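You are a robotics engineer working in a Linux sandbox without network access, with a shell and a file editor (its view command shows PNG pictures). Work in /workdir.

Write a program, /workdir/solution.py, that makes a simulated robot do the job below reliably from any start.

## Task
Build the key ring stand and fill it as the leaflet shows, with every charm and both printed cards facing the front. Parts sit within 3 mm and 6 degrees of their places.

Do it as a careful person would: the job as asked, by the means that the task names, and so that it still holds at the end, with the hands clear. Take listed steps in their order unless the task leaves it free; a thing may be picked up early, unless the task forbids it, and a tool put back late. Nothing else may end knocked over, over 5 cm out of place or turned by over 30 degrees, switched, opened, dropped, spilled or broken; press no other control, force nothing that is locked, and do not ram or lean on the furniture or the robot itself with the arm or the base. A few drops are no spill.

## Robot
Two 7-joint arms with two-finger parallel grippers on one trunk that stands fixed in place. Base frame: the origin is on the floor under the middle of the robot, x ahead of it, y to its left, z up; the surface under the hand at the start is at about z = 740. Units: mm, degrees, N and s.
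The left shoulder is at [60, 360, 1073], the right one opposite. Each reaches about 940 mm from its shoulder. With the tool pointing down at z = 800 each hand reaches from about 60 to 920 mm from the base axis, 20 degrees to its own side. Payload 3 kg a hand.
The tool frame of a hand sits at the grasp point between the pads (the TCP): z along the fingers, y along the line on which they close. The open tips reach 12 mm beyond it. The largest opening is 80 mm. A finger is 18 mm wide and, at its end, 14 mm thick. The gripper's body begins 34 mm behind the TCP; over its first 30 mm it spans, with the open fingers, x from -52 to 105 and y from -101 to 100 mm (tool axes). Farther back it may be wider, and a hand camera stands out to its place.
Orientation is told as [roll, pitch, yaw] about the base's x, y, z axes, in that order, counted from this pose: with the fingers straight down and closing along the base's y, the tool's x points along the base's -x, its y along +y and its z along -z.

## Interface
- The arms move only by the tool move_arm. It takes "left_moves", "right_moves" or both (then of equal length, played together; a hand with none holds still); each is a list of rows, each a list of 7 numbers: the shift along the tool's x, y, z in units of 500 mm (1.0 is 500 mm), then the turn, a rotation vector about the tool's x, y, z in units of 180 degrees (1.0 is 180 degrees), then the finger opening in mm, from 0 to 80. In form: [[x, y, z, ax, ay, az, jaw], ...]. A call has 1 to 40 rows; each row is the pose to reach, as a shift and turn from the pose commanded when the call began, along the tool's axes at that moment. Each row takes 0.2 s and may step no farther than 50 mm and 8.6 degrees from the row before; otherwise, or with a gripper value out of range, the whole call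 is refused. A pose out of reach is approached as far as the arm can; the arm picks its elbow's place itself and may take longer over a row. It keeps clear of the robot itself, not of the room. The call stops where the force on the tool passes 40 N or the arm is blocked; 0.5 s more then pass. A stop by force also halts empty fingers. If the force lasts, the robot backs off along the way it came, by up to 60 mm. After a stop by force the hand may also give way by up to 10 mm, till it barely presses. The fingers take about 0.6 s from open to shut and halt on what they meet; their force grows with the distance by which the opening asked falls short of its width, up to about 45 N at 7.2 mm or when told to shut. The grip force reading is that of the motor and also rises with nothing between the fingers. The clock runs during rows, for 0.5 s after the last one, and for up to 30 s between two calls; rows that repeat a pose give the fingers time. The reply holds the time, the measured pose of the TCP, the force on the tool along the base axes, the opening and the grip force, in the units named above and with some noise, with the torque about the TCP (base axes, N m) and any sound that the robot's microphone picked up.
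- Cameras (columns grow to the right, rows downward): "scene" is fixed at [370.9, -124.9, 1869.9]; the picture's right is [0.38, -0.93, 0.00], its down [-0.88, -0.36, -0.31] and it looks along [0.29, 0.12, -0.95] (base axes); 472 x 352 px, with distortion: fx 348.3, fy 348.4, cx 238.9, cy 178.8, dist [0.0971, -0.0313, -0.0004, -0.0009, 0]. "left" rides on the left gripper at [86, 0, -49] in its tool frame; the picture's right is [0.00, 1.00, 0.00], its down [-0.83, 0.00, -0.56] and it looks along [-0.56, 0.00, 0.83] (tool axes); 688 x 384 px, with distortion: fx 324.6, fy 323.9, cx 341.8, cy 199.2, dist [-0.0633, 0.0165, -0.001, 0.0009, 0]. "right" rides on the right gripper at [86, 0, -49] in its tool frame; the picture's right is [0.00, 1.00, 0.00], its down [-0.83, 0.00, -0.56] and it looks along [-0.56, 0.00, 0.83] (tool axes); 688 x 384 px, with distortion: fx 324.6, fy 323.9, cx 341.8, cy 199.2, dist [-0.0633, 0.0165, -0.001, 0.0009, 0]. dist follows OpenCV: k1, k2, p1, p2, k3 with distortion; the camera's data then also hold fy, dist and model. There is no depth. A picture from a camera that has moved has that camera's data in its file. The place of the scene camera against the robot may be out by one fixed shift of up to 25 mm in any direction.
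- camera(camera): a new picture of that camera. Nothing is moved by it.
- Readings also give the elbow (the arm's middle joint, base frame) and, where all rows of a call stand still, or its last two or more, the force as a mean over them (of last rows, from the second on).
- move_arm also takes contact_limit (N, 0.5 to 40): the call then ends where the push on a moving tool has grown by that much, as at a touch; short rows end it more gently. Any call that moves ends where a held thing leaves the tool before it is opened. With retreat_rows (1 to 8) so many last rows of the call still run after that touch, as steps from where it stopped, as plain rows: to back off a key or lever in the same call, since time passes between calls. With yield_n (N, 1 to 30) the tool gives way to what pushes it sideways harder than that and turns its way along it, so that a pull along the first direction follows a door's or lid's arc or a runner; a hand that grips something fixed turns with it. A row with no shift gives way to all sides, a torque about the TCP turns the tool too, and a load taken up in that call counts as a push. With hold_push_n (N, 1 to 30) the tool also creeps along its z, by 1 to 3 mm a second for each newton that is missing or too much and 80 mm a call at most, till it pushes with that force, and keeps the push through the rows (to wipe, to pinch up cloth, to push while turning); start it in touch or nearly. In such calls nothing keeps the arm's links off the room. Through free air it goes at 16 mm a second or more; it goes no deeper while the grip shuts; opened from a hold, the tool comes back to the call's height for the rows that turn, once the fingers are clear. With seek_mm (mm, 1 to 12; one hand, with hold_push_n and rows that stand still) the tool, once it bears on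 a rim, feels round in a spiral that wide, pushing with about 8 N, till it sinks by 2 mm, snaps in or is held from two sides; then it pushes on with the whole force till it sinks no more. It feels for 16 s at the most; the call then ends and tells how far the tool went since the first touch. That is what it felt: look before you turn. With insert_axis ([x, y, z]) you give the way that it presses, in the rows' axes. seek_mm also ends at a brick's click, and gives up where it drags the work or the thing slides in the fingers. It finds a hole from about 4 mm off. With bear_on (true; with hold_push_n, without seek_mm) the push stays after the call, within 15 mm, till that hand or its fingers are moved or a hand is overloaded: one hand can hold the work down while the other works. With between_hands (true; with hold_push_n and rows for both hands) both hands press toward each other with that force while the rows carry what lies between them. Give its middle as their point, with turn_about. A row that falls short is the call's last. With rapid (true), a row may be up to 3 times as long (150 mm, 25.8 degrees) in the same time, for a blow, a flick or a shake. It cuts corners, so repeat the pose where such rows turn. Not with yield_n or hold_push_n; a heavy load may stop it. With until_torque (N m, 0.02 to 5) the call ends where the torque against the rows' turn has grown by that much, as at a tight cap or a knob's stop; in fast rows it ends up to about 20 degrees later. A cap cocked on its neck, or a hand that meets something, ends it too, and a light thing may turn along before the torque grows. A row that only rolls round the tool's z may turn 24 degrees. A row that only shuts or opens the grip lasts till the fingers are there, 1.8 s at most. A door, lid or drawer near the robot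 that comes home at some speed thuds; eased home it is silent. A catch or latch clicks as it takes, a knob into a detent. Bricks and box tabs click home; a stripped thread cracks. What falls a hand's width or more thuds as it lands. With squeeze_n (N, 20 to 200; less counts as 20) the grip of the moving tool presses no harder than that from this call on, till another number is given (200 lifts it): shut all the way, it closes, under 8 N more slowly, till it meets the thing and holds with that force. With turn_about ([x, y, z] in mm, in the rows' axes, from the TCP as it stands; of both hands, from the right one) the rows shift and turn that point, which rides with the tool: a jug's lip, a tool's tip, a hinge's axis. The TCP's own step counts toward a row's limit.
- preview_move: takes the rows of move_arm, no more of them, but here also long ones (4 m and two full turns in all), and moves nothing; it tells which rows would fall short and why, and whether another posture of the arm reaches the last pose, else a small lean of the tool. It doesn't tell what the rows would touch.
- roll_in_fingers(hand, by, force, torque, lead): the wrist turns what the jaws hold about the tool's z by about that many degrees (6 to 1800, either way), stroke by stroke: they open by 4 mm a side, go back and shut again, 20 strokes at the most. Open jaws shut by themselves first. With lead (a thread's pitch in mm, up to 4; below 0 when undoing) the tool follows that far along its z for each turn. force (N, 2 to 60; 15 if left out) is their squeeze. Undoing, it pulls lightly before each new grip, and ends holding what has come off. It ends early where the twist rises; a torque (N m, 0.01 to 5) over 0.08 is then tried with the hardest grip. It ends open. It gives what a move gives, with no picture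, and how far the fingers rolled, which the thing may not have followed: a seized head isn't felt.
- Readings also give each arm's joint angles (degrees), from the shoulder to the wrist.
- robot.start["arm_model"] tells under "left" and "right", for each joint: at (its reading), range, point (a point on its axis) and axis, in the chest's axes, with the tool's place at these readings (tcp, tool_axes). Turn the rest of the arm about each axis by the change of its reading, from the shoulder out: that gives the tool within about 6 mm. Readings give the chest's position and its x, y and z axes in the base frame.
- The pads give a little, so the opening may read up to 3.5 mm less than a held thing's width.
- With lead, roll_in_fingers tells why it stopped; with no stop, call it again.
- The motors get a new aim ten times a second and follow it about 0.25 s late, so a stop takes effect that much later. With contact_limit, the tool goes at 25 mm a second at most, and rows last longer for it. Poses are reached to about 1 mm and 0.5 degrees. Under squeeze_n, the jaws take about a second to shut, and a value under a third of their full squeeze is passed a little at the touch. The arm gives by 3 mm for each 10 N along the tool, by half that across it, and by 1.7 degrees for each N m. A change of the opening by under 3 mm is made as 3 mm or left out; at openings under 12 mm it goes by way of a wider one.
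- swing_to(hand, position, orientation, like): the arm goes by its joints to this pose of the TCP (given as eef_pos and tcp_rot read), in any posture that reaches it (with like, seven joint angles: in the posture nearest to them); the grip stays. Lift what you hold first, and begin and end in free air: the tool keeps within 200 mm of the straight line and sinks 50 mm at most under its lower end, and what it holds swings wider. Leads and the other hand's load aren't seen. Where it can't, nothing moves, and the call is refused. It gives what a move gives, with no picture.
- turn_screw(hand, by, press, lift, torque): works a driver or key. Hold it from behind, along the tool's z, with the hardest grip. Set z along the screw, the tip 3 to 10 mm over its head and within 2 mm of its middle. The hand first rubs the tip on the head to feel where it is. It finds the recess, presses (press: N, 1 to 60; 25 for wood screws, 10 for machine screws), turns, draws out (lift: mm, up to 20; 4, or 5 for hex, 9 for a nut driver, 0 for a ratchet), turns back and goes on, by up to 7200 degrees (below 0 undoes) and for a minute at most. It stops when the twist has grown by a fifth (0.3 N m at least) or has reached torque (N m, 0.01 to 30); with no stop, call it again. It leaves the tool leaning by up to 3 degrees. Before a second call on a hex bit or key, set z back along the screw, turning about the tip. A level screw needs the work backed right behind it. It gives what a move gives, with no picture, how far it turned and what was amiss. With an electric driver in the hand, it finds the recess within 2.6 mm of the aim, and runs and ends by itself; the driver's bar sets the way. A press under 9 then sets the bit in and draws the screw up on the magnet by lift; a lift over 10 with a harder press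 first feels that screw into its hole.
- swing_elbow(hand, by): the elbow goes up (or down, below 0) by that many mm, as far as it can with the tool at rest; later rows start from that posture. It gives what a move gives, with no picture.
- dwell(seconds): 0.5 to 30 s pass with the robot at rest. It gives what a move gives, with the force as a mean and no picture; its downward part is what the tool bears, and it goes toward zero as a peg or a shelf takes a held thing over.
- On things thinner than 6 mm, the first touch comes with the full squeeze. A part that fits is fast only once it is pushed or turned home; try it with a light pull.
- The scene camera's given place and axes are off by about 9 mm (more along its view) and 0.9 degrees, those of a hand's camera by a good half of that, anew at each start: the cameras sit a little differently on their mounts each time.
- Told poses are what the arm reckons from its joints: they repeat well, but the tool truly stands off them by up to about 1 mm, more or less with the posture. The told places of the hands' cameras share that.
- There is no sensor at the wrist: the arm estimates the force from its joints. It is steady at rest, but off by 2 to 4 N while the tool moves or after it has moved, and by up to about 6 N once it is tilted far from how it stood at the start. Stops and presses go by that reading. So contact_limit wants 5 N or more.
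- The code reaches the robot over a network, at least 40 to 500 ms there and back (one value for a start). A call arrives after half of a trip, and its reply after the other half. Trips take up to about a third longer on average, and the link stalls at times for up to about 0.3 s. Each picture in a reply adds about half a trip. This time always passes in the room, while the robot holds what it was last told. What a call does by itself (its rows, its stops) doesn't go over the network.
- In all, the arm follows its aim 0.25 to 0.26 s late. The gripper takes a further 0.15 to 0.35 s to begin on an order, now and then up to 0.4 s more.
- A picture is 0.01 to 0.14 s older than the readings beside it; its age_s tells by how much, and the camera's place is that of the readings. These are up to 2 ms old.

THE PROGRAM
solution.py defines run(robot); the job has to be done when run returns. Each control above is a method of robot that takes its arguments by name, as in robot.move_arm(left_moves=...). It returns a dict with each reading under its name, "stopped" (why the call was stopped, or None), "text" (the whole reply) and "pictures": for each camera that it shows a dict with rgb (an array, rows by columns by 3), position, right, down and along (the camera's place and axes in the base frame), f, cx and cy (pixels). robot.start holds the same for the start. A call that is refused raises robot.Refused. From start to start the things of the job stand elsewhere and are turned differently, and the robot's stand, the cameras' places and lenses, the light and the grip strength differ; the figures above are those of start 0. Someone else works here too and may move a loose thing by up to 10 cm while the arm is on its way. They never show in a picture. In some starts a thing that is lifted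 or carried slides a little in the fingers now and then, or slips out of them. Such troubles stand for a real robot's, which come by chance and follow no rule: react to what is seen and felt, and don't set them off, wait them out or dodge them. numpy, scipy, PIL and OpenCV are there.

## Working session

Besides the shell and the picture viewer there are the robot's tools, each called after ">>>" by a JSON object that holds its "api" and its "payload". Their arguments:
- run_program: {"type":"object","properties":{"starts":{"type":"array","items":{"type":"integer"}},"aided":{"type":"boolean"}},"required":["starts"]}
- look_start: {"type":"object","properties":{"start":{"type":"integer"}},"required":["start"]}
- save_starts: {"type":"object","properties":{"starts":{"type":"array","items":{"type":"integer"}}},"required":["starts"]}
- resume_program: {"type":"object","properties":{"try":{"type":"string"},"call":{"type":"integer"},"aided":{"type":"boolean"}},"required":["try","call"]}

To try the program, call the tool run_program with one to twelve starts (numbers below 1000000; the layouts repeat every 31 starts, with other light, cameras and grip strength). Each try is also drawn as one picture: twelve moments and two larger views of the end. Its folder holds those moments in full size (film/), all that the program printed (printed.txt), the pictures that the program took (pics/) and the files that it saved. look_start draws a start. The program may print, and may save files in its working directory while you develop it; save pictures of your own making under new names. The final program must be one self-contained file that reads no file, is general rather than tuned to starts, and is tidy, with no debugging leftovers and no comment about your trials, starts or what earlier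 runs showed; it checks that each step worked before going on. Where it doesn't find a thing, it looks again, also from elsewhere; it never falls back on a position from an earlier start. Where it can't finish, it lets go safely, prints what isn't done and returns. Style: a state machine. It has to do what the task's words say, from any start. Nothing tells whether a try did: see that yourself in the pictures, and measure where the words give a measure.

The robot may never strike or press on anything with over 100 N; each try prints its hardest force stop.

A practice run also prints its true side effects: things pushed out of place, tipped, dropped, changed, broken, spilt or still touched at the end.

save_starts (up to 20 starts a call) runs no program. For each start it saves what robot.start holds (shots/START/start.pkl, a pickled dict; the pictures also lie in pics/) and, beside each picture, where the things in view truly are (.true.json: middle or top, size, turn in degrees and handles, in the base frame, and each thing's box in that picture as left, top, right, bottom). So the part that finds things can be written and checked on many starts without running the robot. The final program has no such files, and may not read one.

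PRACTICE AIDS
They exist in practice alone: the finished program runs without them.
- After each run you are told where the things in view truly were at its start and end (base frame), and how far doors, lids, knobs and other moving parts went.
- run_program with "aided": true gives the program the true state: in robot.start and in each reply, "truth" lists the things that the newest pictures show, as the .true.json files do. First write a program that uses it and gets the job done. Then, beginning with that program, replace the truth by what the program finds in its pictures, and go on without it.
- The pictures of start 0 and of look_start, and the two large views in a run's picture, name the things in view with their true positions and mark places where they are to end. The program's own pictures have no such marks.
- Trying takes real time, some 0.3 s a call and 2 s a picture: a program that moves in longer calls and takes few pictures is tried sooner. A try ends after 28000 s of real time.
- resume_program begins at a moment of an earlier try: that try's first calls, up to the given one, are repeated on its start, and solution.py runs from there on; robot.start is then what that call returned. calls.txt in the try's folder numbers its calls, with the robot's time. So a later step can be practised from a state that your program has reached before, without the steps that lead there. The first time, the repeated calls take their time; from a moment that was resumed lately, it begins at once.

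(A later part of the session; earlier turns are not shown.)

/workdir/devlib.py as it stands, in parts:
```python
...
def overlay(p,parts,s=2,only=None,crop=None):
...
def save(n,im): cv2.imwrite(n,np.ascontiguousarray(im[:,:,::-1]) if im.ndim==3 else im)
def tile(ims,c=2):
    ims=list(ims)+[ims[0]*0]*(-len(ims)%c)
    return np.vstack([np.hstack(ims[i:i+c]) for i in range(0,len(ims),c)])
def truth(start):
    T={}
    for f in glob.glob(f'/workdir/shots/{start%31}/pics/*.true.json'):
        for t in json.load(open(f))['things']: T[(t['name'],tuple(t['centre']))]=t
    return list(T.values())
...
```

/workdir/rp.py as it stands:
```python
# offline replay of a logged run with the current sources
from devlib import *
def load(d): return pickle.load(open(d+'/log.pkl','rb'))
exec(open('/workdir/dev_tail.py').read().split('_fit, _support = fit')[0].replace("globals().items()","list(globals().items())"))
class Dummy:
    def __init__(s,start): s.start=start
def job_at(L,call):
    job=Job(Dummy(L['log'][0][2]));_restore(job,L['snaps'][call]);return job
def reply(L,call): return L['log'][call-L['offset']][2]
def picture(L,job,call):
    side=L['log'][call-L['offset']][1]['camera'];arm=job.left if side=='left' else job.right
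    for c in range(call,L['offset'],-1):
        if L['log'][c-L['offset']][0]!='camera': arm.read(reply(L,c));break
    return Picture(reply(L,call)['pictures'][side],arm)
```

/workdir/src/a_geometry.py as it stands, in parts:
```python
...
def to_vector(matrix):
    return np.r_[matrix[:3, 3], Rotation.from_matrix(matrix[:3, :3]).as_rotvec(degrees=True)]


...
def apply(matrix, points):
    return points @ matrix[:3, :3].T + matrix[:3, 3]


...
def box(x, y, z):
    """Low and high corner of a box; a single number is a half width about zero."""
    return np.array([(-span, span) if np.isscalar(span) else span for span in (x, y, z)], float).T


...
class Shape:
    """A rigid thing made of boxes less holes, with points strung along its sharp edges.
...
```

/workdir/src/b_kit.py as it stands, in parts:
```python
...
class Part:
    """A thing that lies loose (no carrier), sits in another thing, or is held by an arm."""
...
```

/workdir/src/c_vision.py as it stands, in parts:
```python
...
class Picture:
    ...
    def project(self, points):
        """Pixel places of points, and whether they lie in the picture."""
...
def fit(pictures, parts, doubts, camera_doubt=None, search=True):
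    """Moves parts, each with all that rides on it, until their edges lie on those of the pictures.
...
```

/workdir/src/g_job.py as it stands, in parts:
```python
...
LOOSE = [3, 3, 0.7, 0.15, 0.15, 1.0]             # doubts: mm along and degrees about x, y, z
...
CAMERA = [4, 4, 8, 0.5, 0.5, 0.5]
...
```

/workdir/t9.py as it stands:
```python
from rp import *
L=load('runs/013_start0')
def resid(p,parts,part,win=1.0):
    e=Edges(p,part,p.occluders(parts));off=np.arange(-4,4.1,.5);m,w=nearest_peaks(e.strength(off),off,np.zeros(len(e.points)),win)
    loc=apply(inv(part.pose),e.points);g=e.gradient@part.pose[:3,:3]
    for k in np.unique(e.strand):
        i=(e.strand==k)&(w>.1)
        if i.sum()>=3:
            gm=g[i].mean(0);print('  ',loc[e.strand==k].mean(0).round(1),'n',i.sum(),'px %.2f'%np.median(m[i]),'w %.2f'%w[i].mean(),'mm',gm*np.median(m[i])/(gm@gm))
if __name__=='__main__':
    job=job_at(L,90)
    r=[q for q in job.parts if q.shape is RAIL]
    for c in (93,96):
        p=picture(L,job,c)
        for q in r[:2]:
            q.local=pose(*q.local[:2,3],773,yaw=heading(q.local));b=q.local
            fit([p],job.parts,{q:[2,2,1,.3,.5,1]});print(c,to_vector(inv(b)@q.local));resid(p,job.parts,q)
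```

```bash
cd /workdir && sed -n '/PLAN @25/,$p' runs/016_start0/printed.txt | cut -c1-150 | grep -v dwel | head -230
```

```text
PLAN @25 right side -> left side [-2.  0. 40.  0.  0.]
  [take]
    #26 41s move l n21 [ 439.3  380.  1059.9] e [-0.7  0.  -0.1  0.1 -0.2  0.1] F [-1.4  1.4 -0.1] gap 14.4 0.1 
    #27 46s move r n22 [ 792.6 -229.6  839.6] e [-0.3  1.1  0.   0.2 -0.1 -0.1] F [-0.3 -0.9  0.9] gap 24.0 0.0 
    #29 cam right
      fit parts holder [-0.13  0.04  0.71  0.02 -0.05 -0.06]
      support parts holder 0.84
      fit side [ 0.03 -0.01  0.16 -0.03 -0.21 -0.01]
      support side 0.91
    #30 49s move r n5 [ 792.4 -229.8  809.9] e [-0.4  0.9  0.   0.2  0.1  0.1] F [-1.1 -0.3  2. ] gap 24.0 0.1 
    #31 50s move r n1 [ 792.4 -229.8  809.8] e [-0.4  0.9 -0.1  0.2  0.1  0.1] F [-1.1 -0.5  2.1] gap 8.4 45.2 
    #32 52s move r n4 [ 793.1 -229.8  831.9] e [0.3 0.9 0.  0.2 0.1 0.1] F [-0.5 -0.8 -0.5] gap 8.4 44.7 
  [set_in]
    #33 58s move r n25 [ 700.2 -106.   832.4] e [ 0.   1.1  1.4  0.2  0.  -0.1] F [-0.8 -0.2  0.9] gap 8.4 44.9 
    #35 cam right
      fit base [-0.25  0.39  0.06 -0.03 -0.18  0.05]
      support base 0.88
      fit grasp [ 0.03 -0.04  0.3   0.04 -0.01 -0.02]
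      support side 0.91
      fit grasp [-0.03 -0.04  0.41  0.04  0.09 -0.02]
      support side 0.91
    #36 60s move r n1 [ 700.4 -107.4  824.1] e [-0.4  0.6  0.4  0.2 -0.2 -0.1] F [-1.4 -0.2  0. ] gap 8.4 45.2 
    #37 62s move r n5 [ 700.6 -107.   819.4] e [-0.2  1.1  3.7  0.1 -0.4 -0.2] F [-4.7 -2.1  6.1] gap 8.4 44.8 
    #38 64s move r n10 [ 701.  -107.6  816.1] e [ 0.2  0.5  0.4  0.   0.2 -0. ] F [-0.8  0.9 -0.4] gap 8.4 45.3 
    #39 66s move r n5 [ 700.9 -107.3  809.9] e [ 0.1  0.8  3.2 -0.1  0.1 -0.1] F [-4.2 -1.   5.6] gap 8.4 45.2 
    #40 67s move r n1 [ 700.9 -107.4  809.9] e [ 0.1  0.7  0.3  0.   0.1 -0.1] F [-1.7 -0.3  0. ] gap 8.4 44.6 
    #41 68s move r n1 [ 700.9 -107.4  809.9] e [ 0.1  0.7  0.3  0.   0.1 -0.1] F [-1.  -0.4 -0.7] gap 24.4 0.0 
    #42 70s move r n3 [ 700.7 -107.4  839.7] e [-0.2  0.7  0.1  0.   0.1 -0. ] F [-1.1 -0.8  0.4] gap 24.4 0.1 
  [check]
    #44 cam right
      fit base [-0.16 -0.26  0.18  0.02 -0.11 -0.16]
      support base 0.88
      fit side [-0.19  0.01  0.52  0.01 -0.05  0.03]
      support side 0.89
left side is in
  [choose]
PLAN @44 right side -> drag [-2.  0. 40.  0.  0.]
  [take]
    #45 72s move r n1 [ 700.5 -106.2  839.7] e [0.3 0.9 0.5 0.  0.2 0. ] F [-0.9 -0.9  0.7] gap 24.4 0.1 
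    #47 cam right
      fit base [-0.01 -0.1   0.24  0.01 -0.15  0.02]
      support base 0.88
      fit side [-0.12  0.03  0.28  0.03  0.03  0.02]
      support side 0.91
    #48 76s move r n5 [ 700.5 -106.6  809.2] e [ 0.2  0.5 -0.3  0.1  0.2 -0. ] F [-1.1 -1.7  0.3] gap 24.4 0.0 
    #49 77s move r n1 [ 700.5 -106.6  809.5] e [ 0.2  0.5 -0.   0.1  0.2 -0. ] F [-0.9 -1.7  0.8] gap 8.4 45.3 
  [drag]
    #50 86s move r n40 [683.9  51.8 809.9] e [-0.8  0.6  0.6 -0.1  0.2  1. ] F [-2.6 -2.2  2. ] gap 8.4 45.0 
    #51 88s move r n10 [658.9  79.  809.7] e [ 1.  -1.   0.4 -0.1 -0.2  0.3] F [ 2.5 -2.6 -0.2] gap 8.4 45.3 
    #52 90s move r n1 [657.5  80.4 809.6] e [-0.4  0.4  0.3 -0.1 -0.2  0.2] F [-1.1 -0.5 -0.3] gap 23.6 0.1 
    #53 91s move r n3 [657.9  80.6 839.3] e [-0.   0.6  0.  -0.1 -0.2  0.3] F [-1.3 -1.   0.8] gap 23.6 0.0 
    #55 cam right
      fit base [ 3.63 -0.73  0.13  0.03 -0.14  1.31]
      support base 0.88
  [choose]
PLAN @55 right post -> post [  0. -25. 168.   0.  90.]
  [take]
    #56 97s move r n18 [ 770.3 -380.3  967.3] e [ 0.5  0.4 -0.4 -0.1 -0.   0.3] F [-0.2 -0.2  0.5] gap 29.6 0.1 
    #58 cam right
      fit parts holder [ 0.05 -0.06  0.53 -0.01 -0.04  0.04]
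      support parts holder 0.85
      fit post [-0.06  0.04  0.15 -0.02  0.01 -0.01]
      support post 0.95
    #59 100s move r n5 [ 770.  -379.7  937.7] e [ 0.2  1.   0.  -0.1 -0.   0.3] F [-0.7 -0.8  1.2] gap 29.6 0.1 
    #60 102s move r n1 [ 770.  -379.7  937.8] e [ 0.2  1.   0.1 -0.1 -0.1  0.3] F [-0.8 -0.9  1.3] gap 15.6 44.8 
    #61 103s move r n4 [ 769.5 -379.7  959.5] e [-0.3  1.  -0.2 -0.1 -0.   0.3] F [ 0.2 -1.5 -0.1] gap 15.6 45.5 
  [set_in]
    #62 108s move r n19 [745.4 -27.8 959.4] e [-0.4  0.9 -0.1 -0.2  0.  -0.2] F [-0.5 -0.3  0. ] gap 15.6 45.3 
    #64 cam right
      fit base [-0.27 -0.57  0.66  0.08  0.06  0.18]
      support base 0.89
      fit grasp [ 0.17 -0.01 -0.24  0.02  0.19  0.04]
      support post 0.88
      fit grasp [ 0.21 -0.    0.57  0.04  1.89  0.03]
      support post 0.83
    #65 110s move r n1 [746.5 -29.7 952.3] e [-0.   0.3  0.4  0.   0.   0.1] F [-0.5 -1.1  0.1] gap 15.6 44.9 
    #66 112s move r n5 [746.1 -29.6 943.9] e [-0.3  0.  -0.   0.   0.   0.1] F [-0.2 -0.7  0.2] gap 15.6 45.4 
    #67 114s move r n5 [746.4 -28.8 935.7] e [0.  0.8 0.8 0.  0.  0.1] F [-0.7 -1.4  2.2] gap 15.6 44.5 
    #68 114s move r n1 [746.4 -28.8 935.7] e [0.  0.8 0.3 0.  0.  0.1] F [-0.6 -1.2  1.2] gap 15.6 45.4 
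    #69 116s move r n1 [746.4 -28.8 935.7] e [0.  0.8 0.3 0.  0.  0.1] F [-0.6 -1.2  0.9] gap 29.6 0.0 
    #70 117s move r n3 [746.3 -29.1 965.2] e [-0.1  0.7 -0.2  0.   0.   0.1] F [-0.5 -0.3  0.2] gap 29.6 0.1 
  [check]
    #72 cam right
      fit base [ 0.33  0.22  0.54  0.19  0.02 -0.01]
      support base 0.87
      fit post [ 0.15  0.44 -1.13 -0.05 -0.05  0.01]
      support post 0.85
post is in
  [choose]
PLAN @72 right side -> right side [-2.  0. 40.  0.  0.]
  [take]
    #73 123s move r n19 [ 792.5 -299.9  839.4] e [-0.4  0.8 -0.1  0.1  0.1  0.3] F [ 0.1 -0.7  1.6] gap 23.6 0.1 
    #75 cam right
      fit parts holder [-0.17  0.08  0.3  -0.02  0.03 -0.03]
      support parts holder 0.88
      fit side [ 0.01 -0.    0.33  0.   -0.12 -0.02]
      support side 0.91
    #76 126s move r n5 [ 793.1 -299.8  810. ] e [0.3 0.8 0.4 0.1 0.2 0.3] F [-1.3 -0.4 -0.3] gap 23.6 0.1 
    #77 128s move r n1 [ 793.1 -299.9  810. ] e [0.3 0.7 0.4 0.  0.2 0.3] F [-1.1 -0.4 -0.3] gap 8.4 45.1 
    #78 129s move r n4 [ 792.9 -300.2  831.6] e [ 0.1  0.4 -0.   0.   0.2  0.3] F [-0.6 -1.  -0.8] gap 8.4 45.2 
  [set_in]
    #79 133s move r n15 [664.  -91.  832.1] e [-0.2  0.2  0.5  0.2  0.1  0.2] F [ 0.  -1.7  0.2] gap 8.4 44.8 
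    #81 cam right
      fit base [-1.02  0.05  0.36  0.08 -0.12  0.03]
      support base 0.86
      fit grasp [ 0.04 -0.07 -0.28 -0.01 -0.12  0.01]
      support side 0.88
      fit grasp [ 0.15 -0.07 -0.49 -0.01 -0.39  0.01]
      support side 0.89
    #82 136s move r n1 [663.2 -91.1 824.2] e [-0.4  0.3  0.3  0.3  0.2  0.3] F [-0.8 -0.7  1.3] gap 8.4 44.6 
    #83 137s move r n5 [663.8 -91.6 816.1] e [ 0.2 -0.2  0.2  0.3  0.   0.2] F [ 0.5 -1.2 -0.6] gap 8.4 44.8 
    #84 139s move r n5 [663.9 -90.8 809.9] e [0.3 0.6 3.  0.2 0.  0.1] F [-0.6 -1.1  6.8] gap 8.4 44.4 
    #85 140s move r n1 [663.7 -91.  810. ] e [ 0.1  0.4  0.4  0.2 -0.1  0.1] F [ 1.4 -0.1  2.1] gap 8.4 44.7 
    #86 141s move r n1 [663.6 -91.  810. ] e [-0.   0.4  0.4  0.2 -0.1  0.1] F [-1.1 -1.   2. ] gap 24.4 0.1 
    #87 142s move r n3 [662.9 -90.6 839.9] e [-0.7  0.8  0.3  0.2 -0.1  0.1] F [-1.1 -1.6  0. ] gap 24.4 0.0 
  [check]
    #89 cam right
      fit base [ 0.46  0.24  0.54 -0.04 -0.09  0.05]
      support base 0.87
      fit side [ 0.34 -0.05  0.39 -0.07 -0.72 -0.03]
      support side 0.91
right side is in
  [choose]
PLAN @89 right rail -> rail 1 [ 0.  0. -6.  0. 90.]
  [take]
    #90 148s move r n17 [ 628.9 -324.8  798. ] e [0.1 0.9 0.6 0.2 0.  0. ] F [ 0.4 -1.   0.7] gap 38.4 0.1 
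    #92 cam right
      fit rail [ 0.24  0.52  0.66  0.1   0.   -0.03]
      support rail 0.99
    #93 151s move r n5 [ 628.9 -324.8  768. ] e [-0.1  0.4  0.3 -0.   0.3 -0. ] F [-1.3 -1.2 -0.2] gap 38.4 0.1 
    #94 153s move r n1 [ 628.9 -324.8  768.2] e [-0.1  0.4  0.5  0.2 -0.2 -0. ] F [-0.9 -1.2  0.5] gap 25.6 45.1 
    #95 154s move r n4 [ 629.1 -324.8  790. ] e [ 0.1  0.4  0.3 -0.   0.2 -0. ] F [-0.8 -1.1 -2. ] gap 25.6 45.1 
  [set_in]
    #96 158s move r n18 [614.5  -6.3 821.2] e [-0.6  0.4  0.2 -0.1 -0.1  0.2] F [-1.8 -0.2 -0.1] gap 25.6 44.9 
    #98 cam right
      fit base [ 0.45 -0.16  0.32 -0.1  -0.09 -0.01]
      support base 0.9
      fit grasp [0.36 0.1  0.28 0.   0.08 0.02]
      support rail 0.89
      fit grasp [ 2.88  0.1  -0.2   0.01 -0.35  0.02]
      support rail 0.88
    #99 161s move r n1 [615.8  -5.9 814.1] e [-0.3  1.   0.5  0.  -0.1  0.2] F [-0.9 -1.2  0.6] gap 25.6 45.0 
    #100 163s move r n5 [616.3  -6.2 811. ] e [ 0.3  1.   5.4  0.  -0.2  0.3] F [-3.  -2.1  8.5] gap 25.6 45.4 
    #101 165s move r n10 [617.1  -5.9 811. ] e [ 1.1  1.3  5.4  0.  -0.2  0.2] F [-3.  -1.4  7.7] gap 25.6 44.9 
    #102 168s move r n10 [616.5  -6.2 808.4] e [ 0.5  1.   2.8  0.5 -0.1 -0.1] F [ 0.5 -0.5  3.5] gap 25.6 45.5 
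    #103 171s move r n10 [615.4  -6.2 806.1] e [-0.6  1.   0.5  0.  -0.   0.1] F [-1.4  0.2 -1.1] gap 25.6 44.6 
    #104 172s move r n4 [615.7  -5.3 802.6] e [-0.3  1.9  3.  -0.5 -0.  -0.1] F [-2.   1.1  4.6] gap 25.6 45.1 
    #105 173s move r n1 [615.8  -5.7 803.1] e [-0.2  1.5  0.8 -0.3  0.1 -0.1] F [-1.5  1.3  1.5] gap 25.6 45.1 
    #106 174s move r n1 [616.2  -7.  802.9] e [ 0.2  0.2  0.6  0.2  0.2 -0.1] F [-1.1 -0.8  1.4] gap 37.6 0.0 
    #107 176s move r n3 [615.4  -7.3 832.3] e [-0.6 -0.1  0.   0.2  0.3 -0.1] F [-1.3 -0.2 -0.4] gap 37.6 0.1 
  [check]
    #109 cam right
      fit base [ 0.23  0.03  0.37 -0.05  0.11 -0.12]
      support base 0.86
      fit rail [ 0.06 -0.04 -0.08  0.38  0.04 -0.15]
      support rail 0.98
rail 1 is in
  [choose]
PLAN @109 right rail -> rail 2 [   0. -104.   -6.    0.   90.]
  [take]
    #110 182s move r n20 [ 686.2 -429.2  798.2] e [ 0.4  0.4  0.7  0.1 -0.   0.1] F [-1.1  0.   1.9] gap 37.6 0.0 
    #112 cam right
      fit rail [-0.09  0.23  0.55  0.03  0.   -0.06]
      support rail 0.97
    #113 186s move r n5 [ 685.9 -428.9  767.6] e [ 0.2  0.5  0.1  0.1 -0.1  0.2] F [-1.1 -1.6  0.8] gap 37.6 0.0 
    #114 187s move r n1 [ 685.9 -428.9  767.7] e [ 0.2  0.5  0.2  0.1 -0.2  0.2] F [-1.  -1.6  0.9] gap 25.6 45.1 
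    #115 188s move r n4 [ 686.  -429.5  789.6] e [ 0.3 -0.1  0.1 -0.1 -0.1  0.2] F [-0.8 -0.8 -1.6] gap 25.6 45.1 
  [set_in]
    #116 192s move r n14 [ 666.3 -108.   849.5] e [-0.2  1.3  0.8  0.2 -0.1  0.4] F [-1.2 -0.1 -0.2] gap 25.6 45.0 
    #118 cam right
      fit base [-0.72 -0.32  0.69 -0.04  0.06  0.2 ]
      support base 0.84
      fit grasp [ 0.02  0.06 -0.34 -0.01  0.06 -0.  ]
      support rail 0.89
      fit grasp [ 0.08  0.06 -0.37 -0.01  0.19 -0.  ]
      support rail 0.89
    #119 194s move r n1 [ 666.1 -110.1  841.7] e [-0.4  0.4  0.6  0.1  0.1  0.1] F [-1.2 -0.7  0.5] gap 25.6 44.6 
    #120 196s move r n5 [ 666.5 -109.6  833.2] e [-0.   0.6  0.1  0.1  0.1  0.1] F [-1.  -0.8  0.1] gap 25.6 45.0 
    #121 198s move r n4 [ 666.6 -109.8  829.7] e [ 0.1  0.4  2.6  0.2 -0.   0.2] F [-1.6 -1.1  4.6] gap 25.6 44.4 
    #122 198s move r n1 [ 666.7 -109.8  829.8] e [ 0.2  0.4  0.4  0.1 -0.   0.2] F [-0.3 -0.7  1.3] gap 25.6 44.5 
    #123 200s move r n1 [ 666.7 -109.8  829.8] e [ 0.2  0.4  0.4  0.1 -0.   0.2] F [-0.3 -0.6  0.8] gap 37.6 0.1 
    #124 201s move r n3 [ 666.  -110.2  859.9] e [-0.5  0.   0.5  0.1 -0.   0.2] F [-1.  -0.8 -0.3] gap 37.6 0.1 
  [check]
    #126 cam right
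      fit base [ 0.07  0.07  0.73 -0.05  0.12  0.07]
      support base 0.88
      fit rail [-0.01 -0.1   0.82  0.46 -0.03  0.03]
      support rail 1.0
rail 2 is in
  [choose]
PLAN @126 right rail -> rail 3 [   0. -104.    1.    0.   90.]
  [take]
    #127 206s move r n12 [ 513.6 -435.4  795.2] e [-0.1  0.  -0.1  0.2 -0.   0.3] F [-0.4 -1.1  1.8] gap 37.6 0.0 
    #129 cam right
      fit rail [-0.07  0.26  0.85  0.24  0.23 -0.1 ]
      support rail 1.0
    #130 209s move r n5 [ 526.6 -434.4  768.9] e [-0.2  0.7  0.2 -0.1 -0.2  0.1] F [-1.3 -1.2  1.8] gap 37.6 0.1 
    #131 210s move r n1 [ 526.5 -434.5  768.9] e [-0.3  0.6  0.2 -0.1 -0.2  0.1] F [-1.4 -2.   2.6] gap 25.6 45.1 
    #132 212s move r n4 [ 526.5 -434.6  791. ] e [-0.3  0.5  0.3  0.  -0.1  0.1] F [-1.2 -0.4 -0.2] gap 25.6 45.1 
  [set_in]
    #133 216s move r n15 [ 714.1 -107.1  885. ] e [-0.3  0.9  1.   0.1 -0.4  0.3] F [-0.6 -0.7  1.2] gap 25.4 44.5 
    #135 cam right
      fit base [ 0.36 -0.26  0.93  0.03  0.2  -0.14]
      support base 0.87
      fit grasp [ 0.06 -0.03 -0.18 -0.03  0.06 -0.  ]
      support rail 0.86
      fit grasp [ 0.04 -0.03 -0.15 -0.02  0.32 -0.  ]
      support rail 0.88
    #136 218s move r n1 [ 714.2 -107.5  876.7] e [-0.5  1.1  0.4 -0.1  0.   0.1] F [-0.7 -0.3 -0.7] gap 25.6 45.2 
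    #137 220s move r n5 [ 714.7 -108.5  868.7] e [-0.2  0.6  0.4 -0.1  0.   0.1] F [-1.4 -0.1  1.8] gap 25.4 44.6 
    #138 222s move r n4 [ 714.9 -108.2  864.8] e [ 0.   0.9  2.5  0.1 -0.1  0.1] F [-2.  -1.3  4.5] gap 25.4 44.9 
    #139 223s move r n1 [ 715.  -108.5  865. ] e [0.1 0.6 0.5 0.1 0.  0.1] F [-0.6 -0.4  1.1] gap 25.4 44.9 
    #140 224s move r n1 [ 715.  -108.4  865. ] e [0.1 0.7 0.5 0.1 0.  0.1] F [-0.5 -0.4  0.8] gap 38.4 0.0 
    #141 225s move r n3 [ 714.7 -109.2  895. ] e [-0.3 -0.1  0.5  0.1  0.   0.1] F [-0.6 -2.1  0.9] gap 38.4 0.1 
  [check]
    #143 cam right
      fit base [-0.08 -0.14  1.24  0.07  0.29  0.04]
      support base 0.89
      fit rail [ 0.07 -0.13  0.73  0.45 -0.19  0.01]
      support rail 1.0
rail 3 is in
  [choose]
PLAN @143 left sign -> sign [  0.  20.  42.   0. -90.]
  [take]
    #144 230s move r n13 [ 439.7 -380.1 1059.5] e [-0.3 -0.1 -0.5  0.2 -0.2 -0.2] F [ 0.2 -0.1  0. ] gap 38.4 0.1 
    #145 234s move l n13 [813.7 340.1 843.7] e [-0.6  1.7  0.8  0.1 -0.1  0.1] F [-1.7  1.3  0.5] gap 14.4 0.1 
    #147 cam left
      fit card rack [ 0.92  2.63  0.78  0.1  -0.28  0.14]
      support card rack 0.54
  [search]
```

View /workdir/runs/016_start0/film.png

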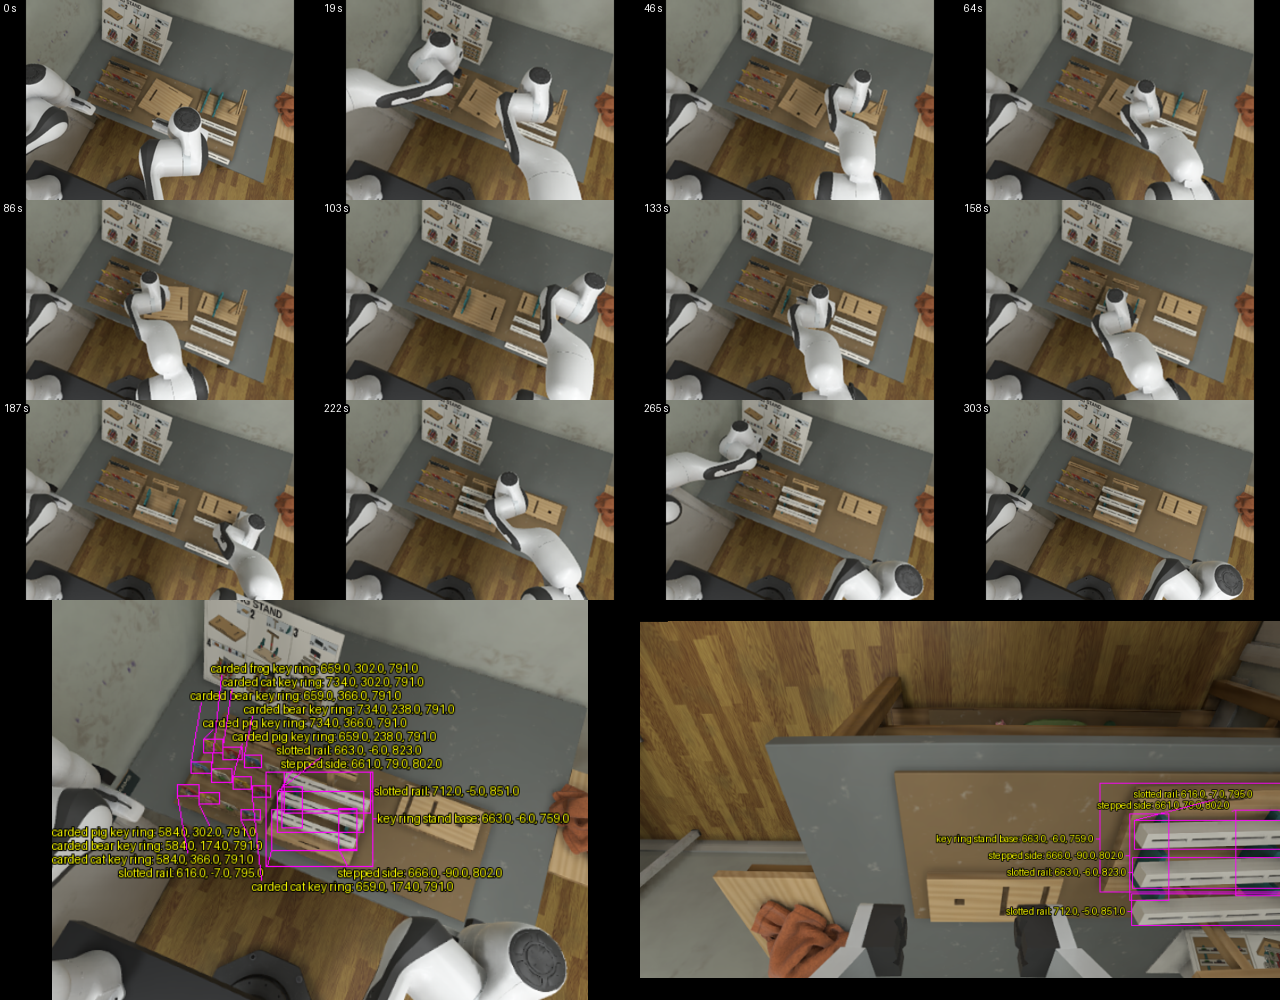

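```bash
cd /workdir && sed -n '/#147/,/#171/p' runs/016_start0/printed.txt | cut -c1-150 | grep -v dwel; cat > t11.py <<'EOF'
from rp import *
L=load('runs/016_start0')
print(L['snaps'].keys())
job=job_at(L,143)
p=picture(L,job,147)
fit([p],job.parts,{job.rack:LOOSE})
a=overlay(p,job.parts,s=2)
raw=cv2.resize(p.rgb.astype(np.uint8),None,fx=2,fy=2,interpolation=cv2.INTER_CUBIC)
save('v/a.png',np.vstack([raw,a]))
EOF
python t11.py
```

```text
    #147 cam left
      fit card rack [ 0.92  2.63  0.78  0.1  -0.28  0.14]
      support card rack 0.54
  [search]
    #148 240s move l n13 [ 651.3  268.9 1029.6] e [-0.5  0.4 -0.4 -0.1 -0.   0.1] F [-1.9  0.4 -0.5] gap 14.4 0.1 
    #150 cam left
      fit card rack [-0.55  0.36  1.44  0.06 -0.15  0.17]
      support card rack 0.76
the card rack was found again
  [choose]
PLAN @150 left sign -> sign [  0.  20.  42.   0. -90.]
  [take]
    #151 245s move l n13 [813.6 342.8 843. ] e [ 0.2  1.2  0.2  0.1  0.1 -0.2] F [-0.9 -1.   1.6] gap 14.4 0.0 
    #153 cam left
      fit card rack [ 1.07 -0.48  1.41  0.24 -0.36  0.33]
      support card rack 0.53
  [search]
    #154 250s move l n13 [ 651.8  271.8 1030.1] e [ 0.5  0.5  0.1  0.  -0.3  0.1] F [ 1.2  1.1 -0.2] gap 14.4 0.0 
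    #156 cam left
      fit card rack [-2.04 -0.26  1.61  0.06 -0.19  0.16]
      support card rack 0.72
the card rack was found again
  [choose]
PLAN @156 left sign -> sign [  0.  20.  42.   0. -90.]
  [take]
    #157 255s move l n13 [814.  342.2 842.7] e [ 0.2  0.9 -0.3 -0.1  0.1  0. ] F [-1.5 -0.6  0. ] gap 14.4 0.0 
    #159 cam left
      fit card rack [ 0.6  -0.41  0.52 -0.   -0.19  0.19]
      support card rack 0.48
  [search]
    #160 260s move l n13 [ 651.7  271.6 1029.7] e [-0.   0.5 -0.3 -0.1 -0.3 -0. ] F [-0.5 -0.2 -1.3] gap 14.4 0.0 
    #162 cam left
      fit card rack [-0.17 -0.16  1.58  0.01 -0.15  0.26]
      support card rack 0.73
the card rack was found again
  [choose]
PLAN @162 left sign -> sign [  0.  20.  42.   0. -90.]
  [take]
    #163 265s move l n13 [813.8 342.4 842.2] e [ 0.2  1.  -0.7  0.1  0.4 -0.2] F [0.2 1.1 0.2] gap 14.4 0.1 
    #165 cam left
      fit card rack [ 1.01 -0.09  1.29  0.19 -0.4   0.21]
      support card rack 0.53
  [search]
    #166 270s move l n13 [ 651.   271.3 1029.9] e [-0.6  0.4 -0.1 -0.2 -0.   0.2] F [-1.2  1.1 -0.8] gap 14.4 0.1 
    #168 cam left
      fit card rack [ 0.12  0.29  1.52  0.04 -0.17  0.17]
      support card rack 0.74
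the card rack was found again
  [choose]
PLAN @168 left sign -> sign [  0.  20.  42.   0. -90.]
  [take]
    #169 275s move l n13 [812.8 342.3 842.4] e [-1.   0.8 -0.5  0.2  0.3 -0.1] F [-2.   0.6  1. ] gap 14.4 0.0 
    #171 cam left
dict_keys([25, 44, 55, 72, 89, 109, 126, 143, 150, 156, 162, 168])
```

View /workdir/v/a.png

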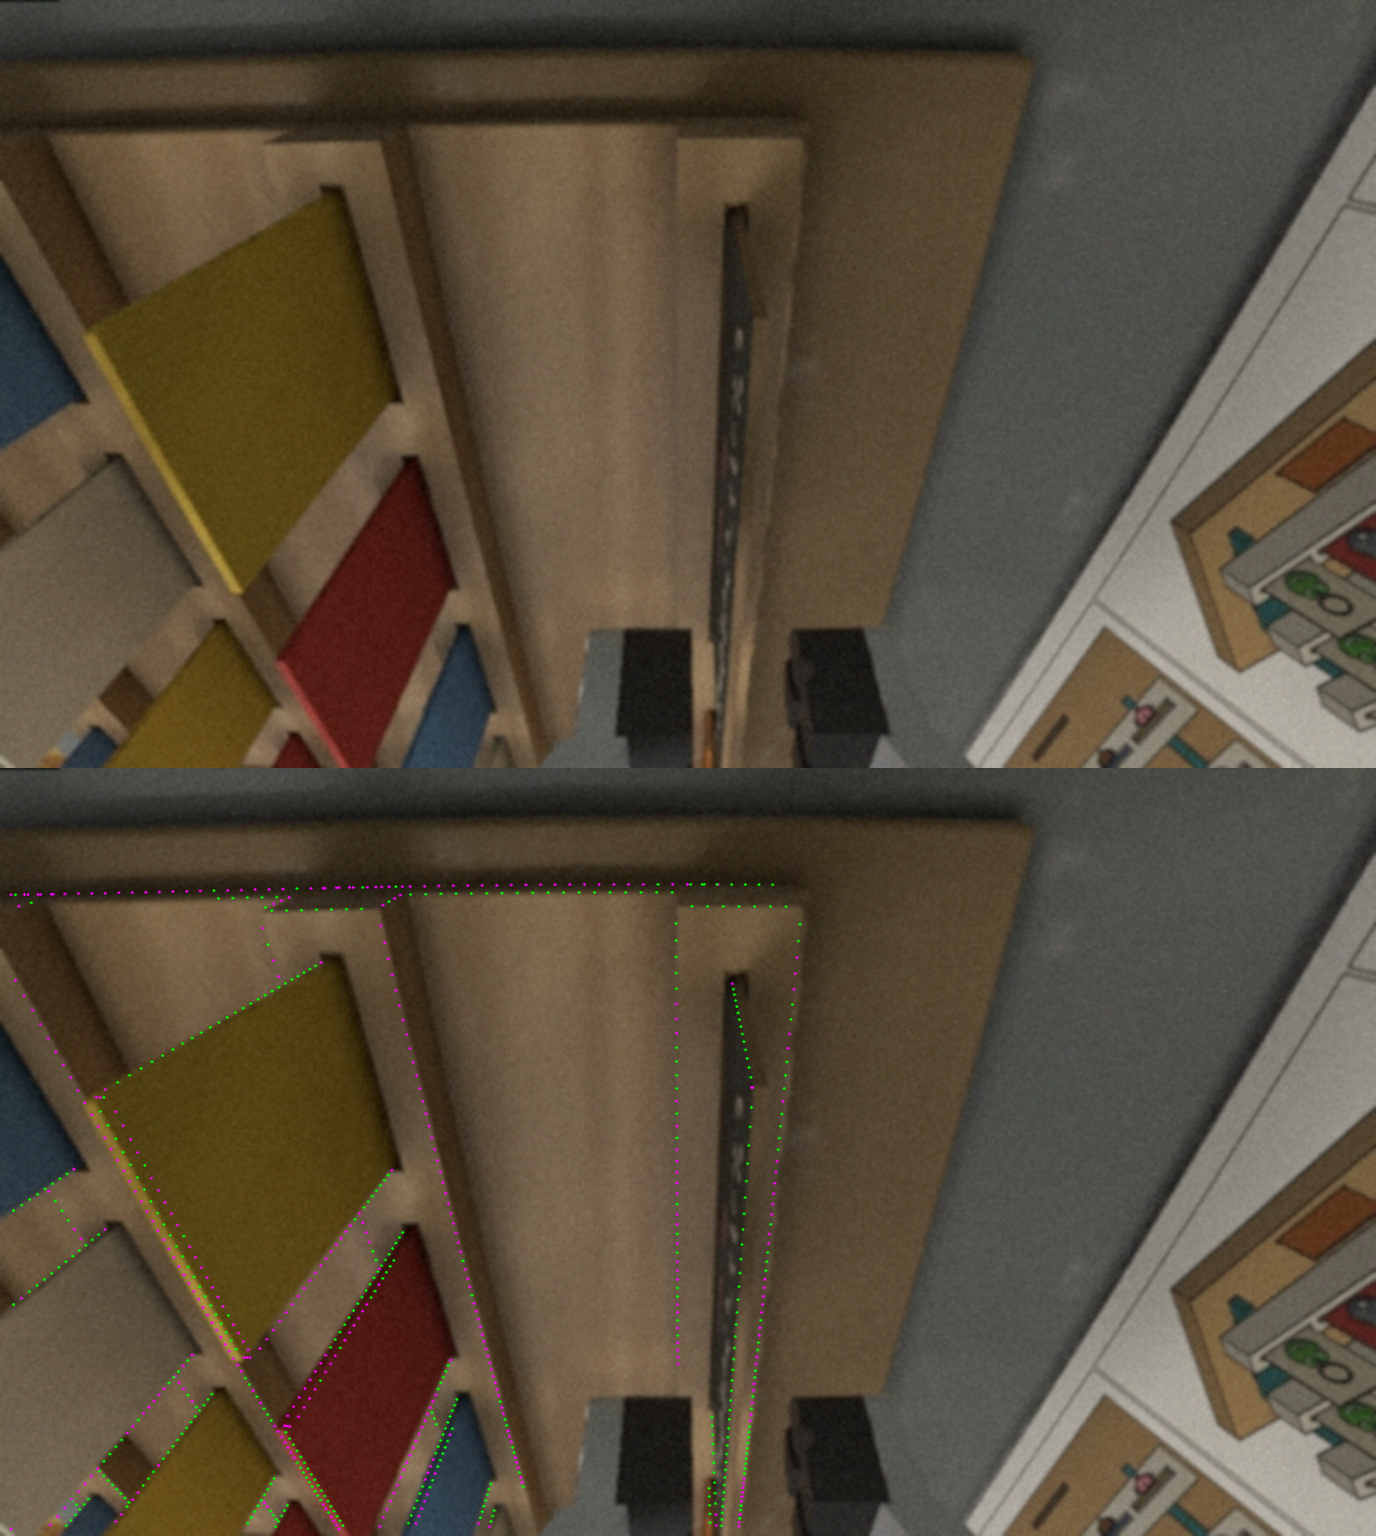

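```bash
cd /workdir && python - <<'EOF'
from t9 import *
T=truth(0)
for t in T[:20]:
    if 'carded' in t['name']: print({k:v for k,v in t.items() if k!='box'})
L=load('runs/016_start0')
job=job_at(L,143)
calls=[c for c,(n,k,r) in enumerate(L['log']) if n=='camera' and k['camera']=='left' and c<175]
print(calls)
P=[picture(L,job,c) for c in calls]
print(to_vector(job.rack.pose), to_vector(job.left.mount), to_vector(job.right.mount))
fit(P,job.parts,{job.rack:LOOSE,job.base:[0.01]*6},CAMERA,search=False)
print(to_vector(job.rack.pose), to_vector(job.left.mount))
EOF
```

```text
{'name': 'carded pig key ring', 'centre': [659.0, 238.0, 791.0], 'size': [46.0, 11.0, 66.0], 'yaw': -90.0, 'tilt': 3, 'foot_top_z': [757.0, 824.0]}
{'name': 'carded pig key ring', 'centre': [584.0, 302.0, 791.0], 'size': [46.0, 11.0, 66.0], 'yaw': -90.0, 'tilt': 3, 'foot_top_z': [757.0, 824.0]}
{'name': 'carded pig key ring', 'centre': [734.0, 366.0, 791.0], 'size': [46.0, 11.0, 66.0], 'yaw': -90.0, 'tilt': 3, 'foot_top_z': [757.0, 824.0]}
{'name': 'carded bear key ring', 'centre': [584.0, 174.0, 791.0], 'size': [46.0, 11.0, 66.0], 'yaw': -90.0, 'tilt': 3, 'foot_top_z': [757.0, 824.0]}
{'name': 'carded bear key ring', 'centre': [734.0, 238.0, 791.0], 'size': [46.0, 11.0, 66.0], 'yaw': -90.0, 'tilt': 3, 'foot_top_z': [757.0, 824.0]}
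{'name': 'carded bear key ring', 'centre': [659.0, 366.0, 791.0], 'size': [46.0, 11.0, 66.0], 'yaw': -90.0, 'tilt': 3, 'foot_top_z': [757.0, 824.0]}
{'name': 'carded cat key ring', 'centre': [584.0, 366.0, 791.0], 'size': [46.0, 11.0, 66.0], 'yaw': -90.0, 'tilt': 3, 'foot_top_z': [757.0, 824.0]}
{'name': 'carded cat key ring', 'centre': [659.0, 174.0, 791.0], 'size': [46.0, 11.0, 66.0], 'yaw': -90.0, 'tilt': 4, 'foot_top_z': [757.0, 824.0]}
{'name': 'carded cat key ring', 'centre': [734.0, 302.0, 791.0], 'size': [46.0, 11.0, 66.0], 'yaw': -90.0, 'tilt': 3, 'foot_top_z': [757.0, 824.0]}
{'name': 'carded frog key ring', 'centre': [659.0, 302.0, 791.0], 'size': [46.0, 11.0, 66.0], 'yaw': -90.0, 'tilt': 3, 'foot_top_z': [757.0, 824.0]}
[3, 8, 13, 18, 23, 147, 150, 153, 156, 159, 162, 165, 168, 171]
[701.82 268.47 770.8    0.12   0.04   0.04] [ 84.69  -8.71 -45.83 -27.   -26.52  86.91] [ 91.08  -0.27 -53.53 -26.87 -27.37  87.03]
[702.17 270.8  771.05  -0.07  -0.5    0.04] [ 85.4   -7.58 -46.03 -26.93 -26.83  87.04]
```

```bash
cd /workdir && cat > t11.py <<'EOF'
from t9 import *
L=load('runs/016_start0')
job=job_at(L,143)
ims=[]
for c in (3,5,147,29,92,58):
    p=picture(L,job,c);h=p.gap/2
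    sh=Shape([box(9,(h,h+14),(-7,12)),box(9,(-h-14,-h),(-7,12))],spacing=1.5)
    f=Part('f',sh,np.eye(4),p.arm)
    p.fingers=lambda:(p.hand,[])
    im=overlay(p,[f],s=4)
    u=p.project(apply(p.hand,np.array([[9.,0,12]])))[0][0]
    u0=int(u[0]*4)
    im=im[-400:,u0-400:u0+400].astype(float)
    ims.append((255*(im/255)**.6).astype(np.uint8));print(c,p.arm.side,p.gap)
save('v/a.png',tile(ims))
EOF
python t11.py
```

```text
3 left 14.4
5 right 14.0
147 left 14.4
29 right 24.0
92 right 38.4
58 right 29.6
```

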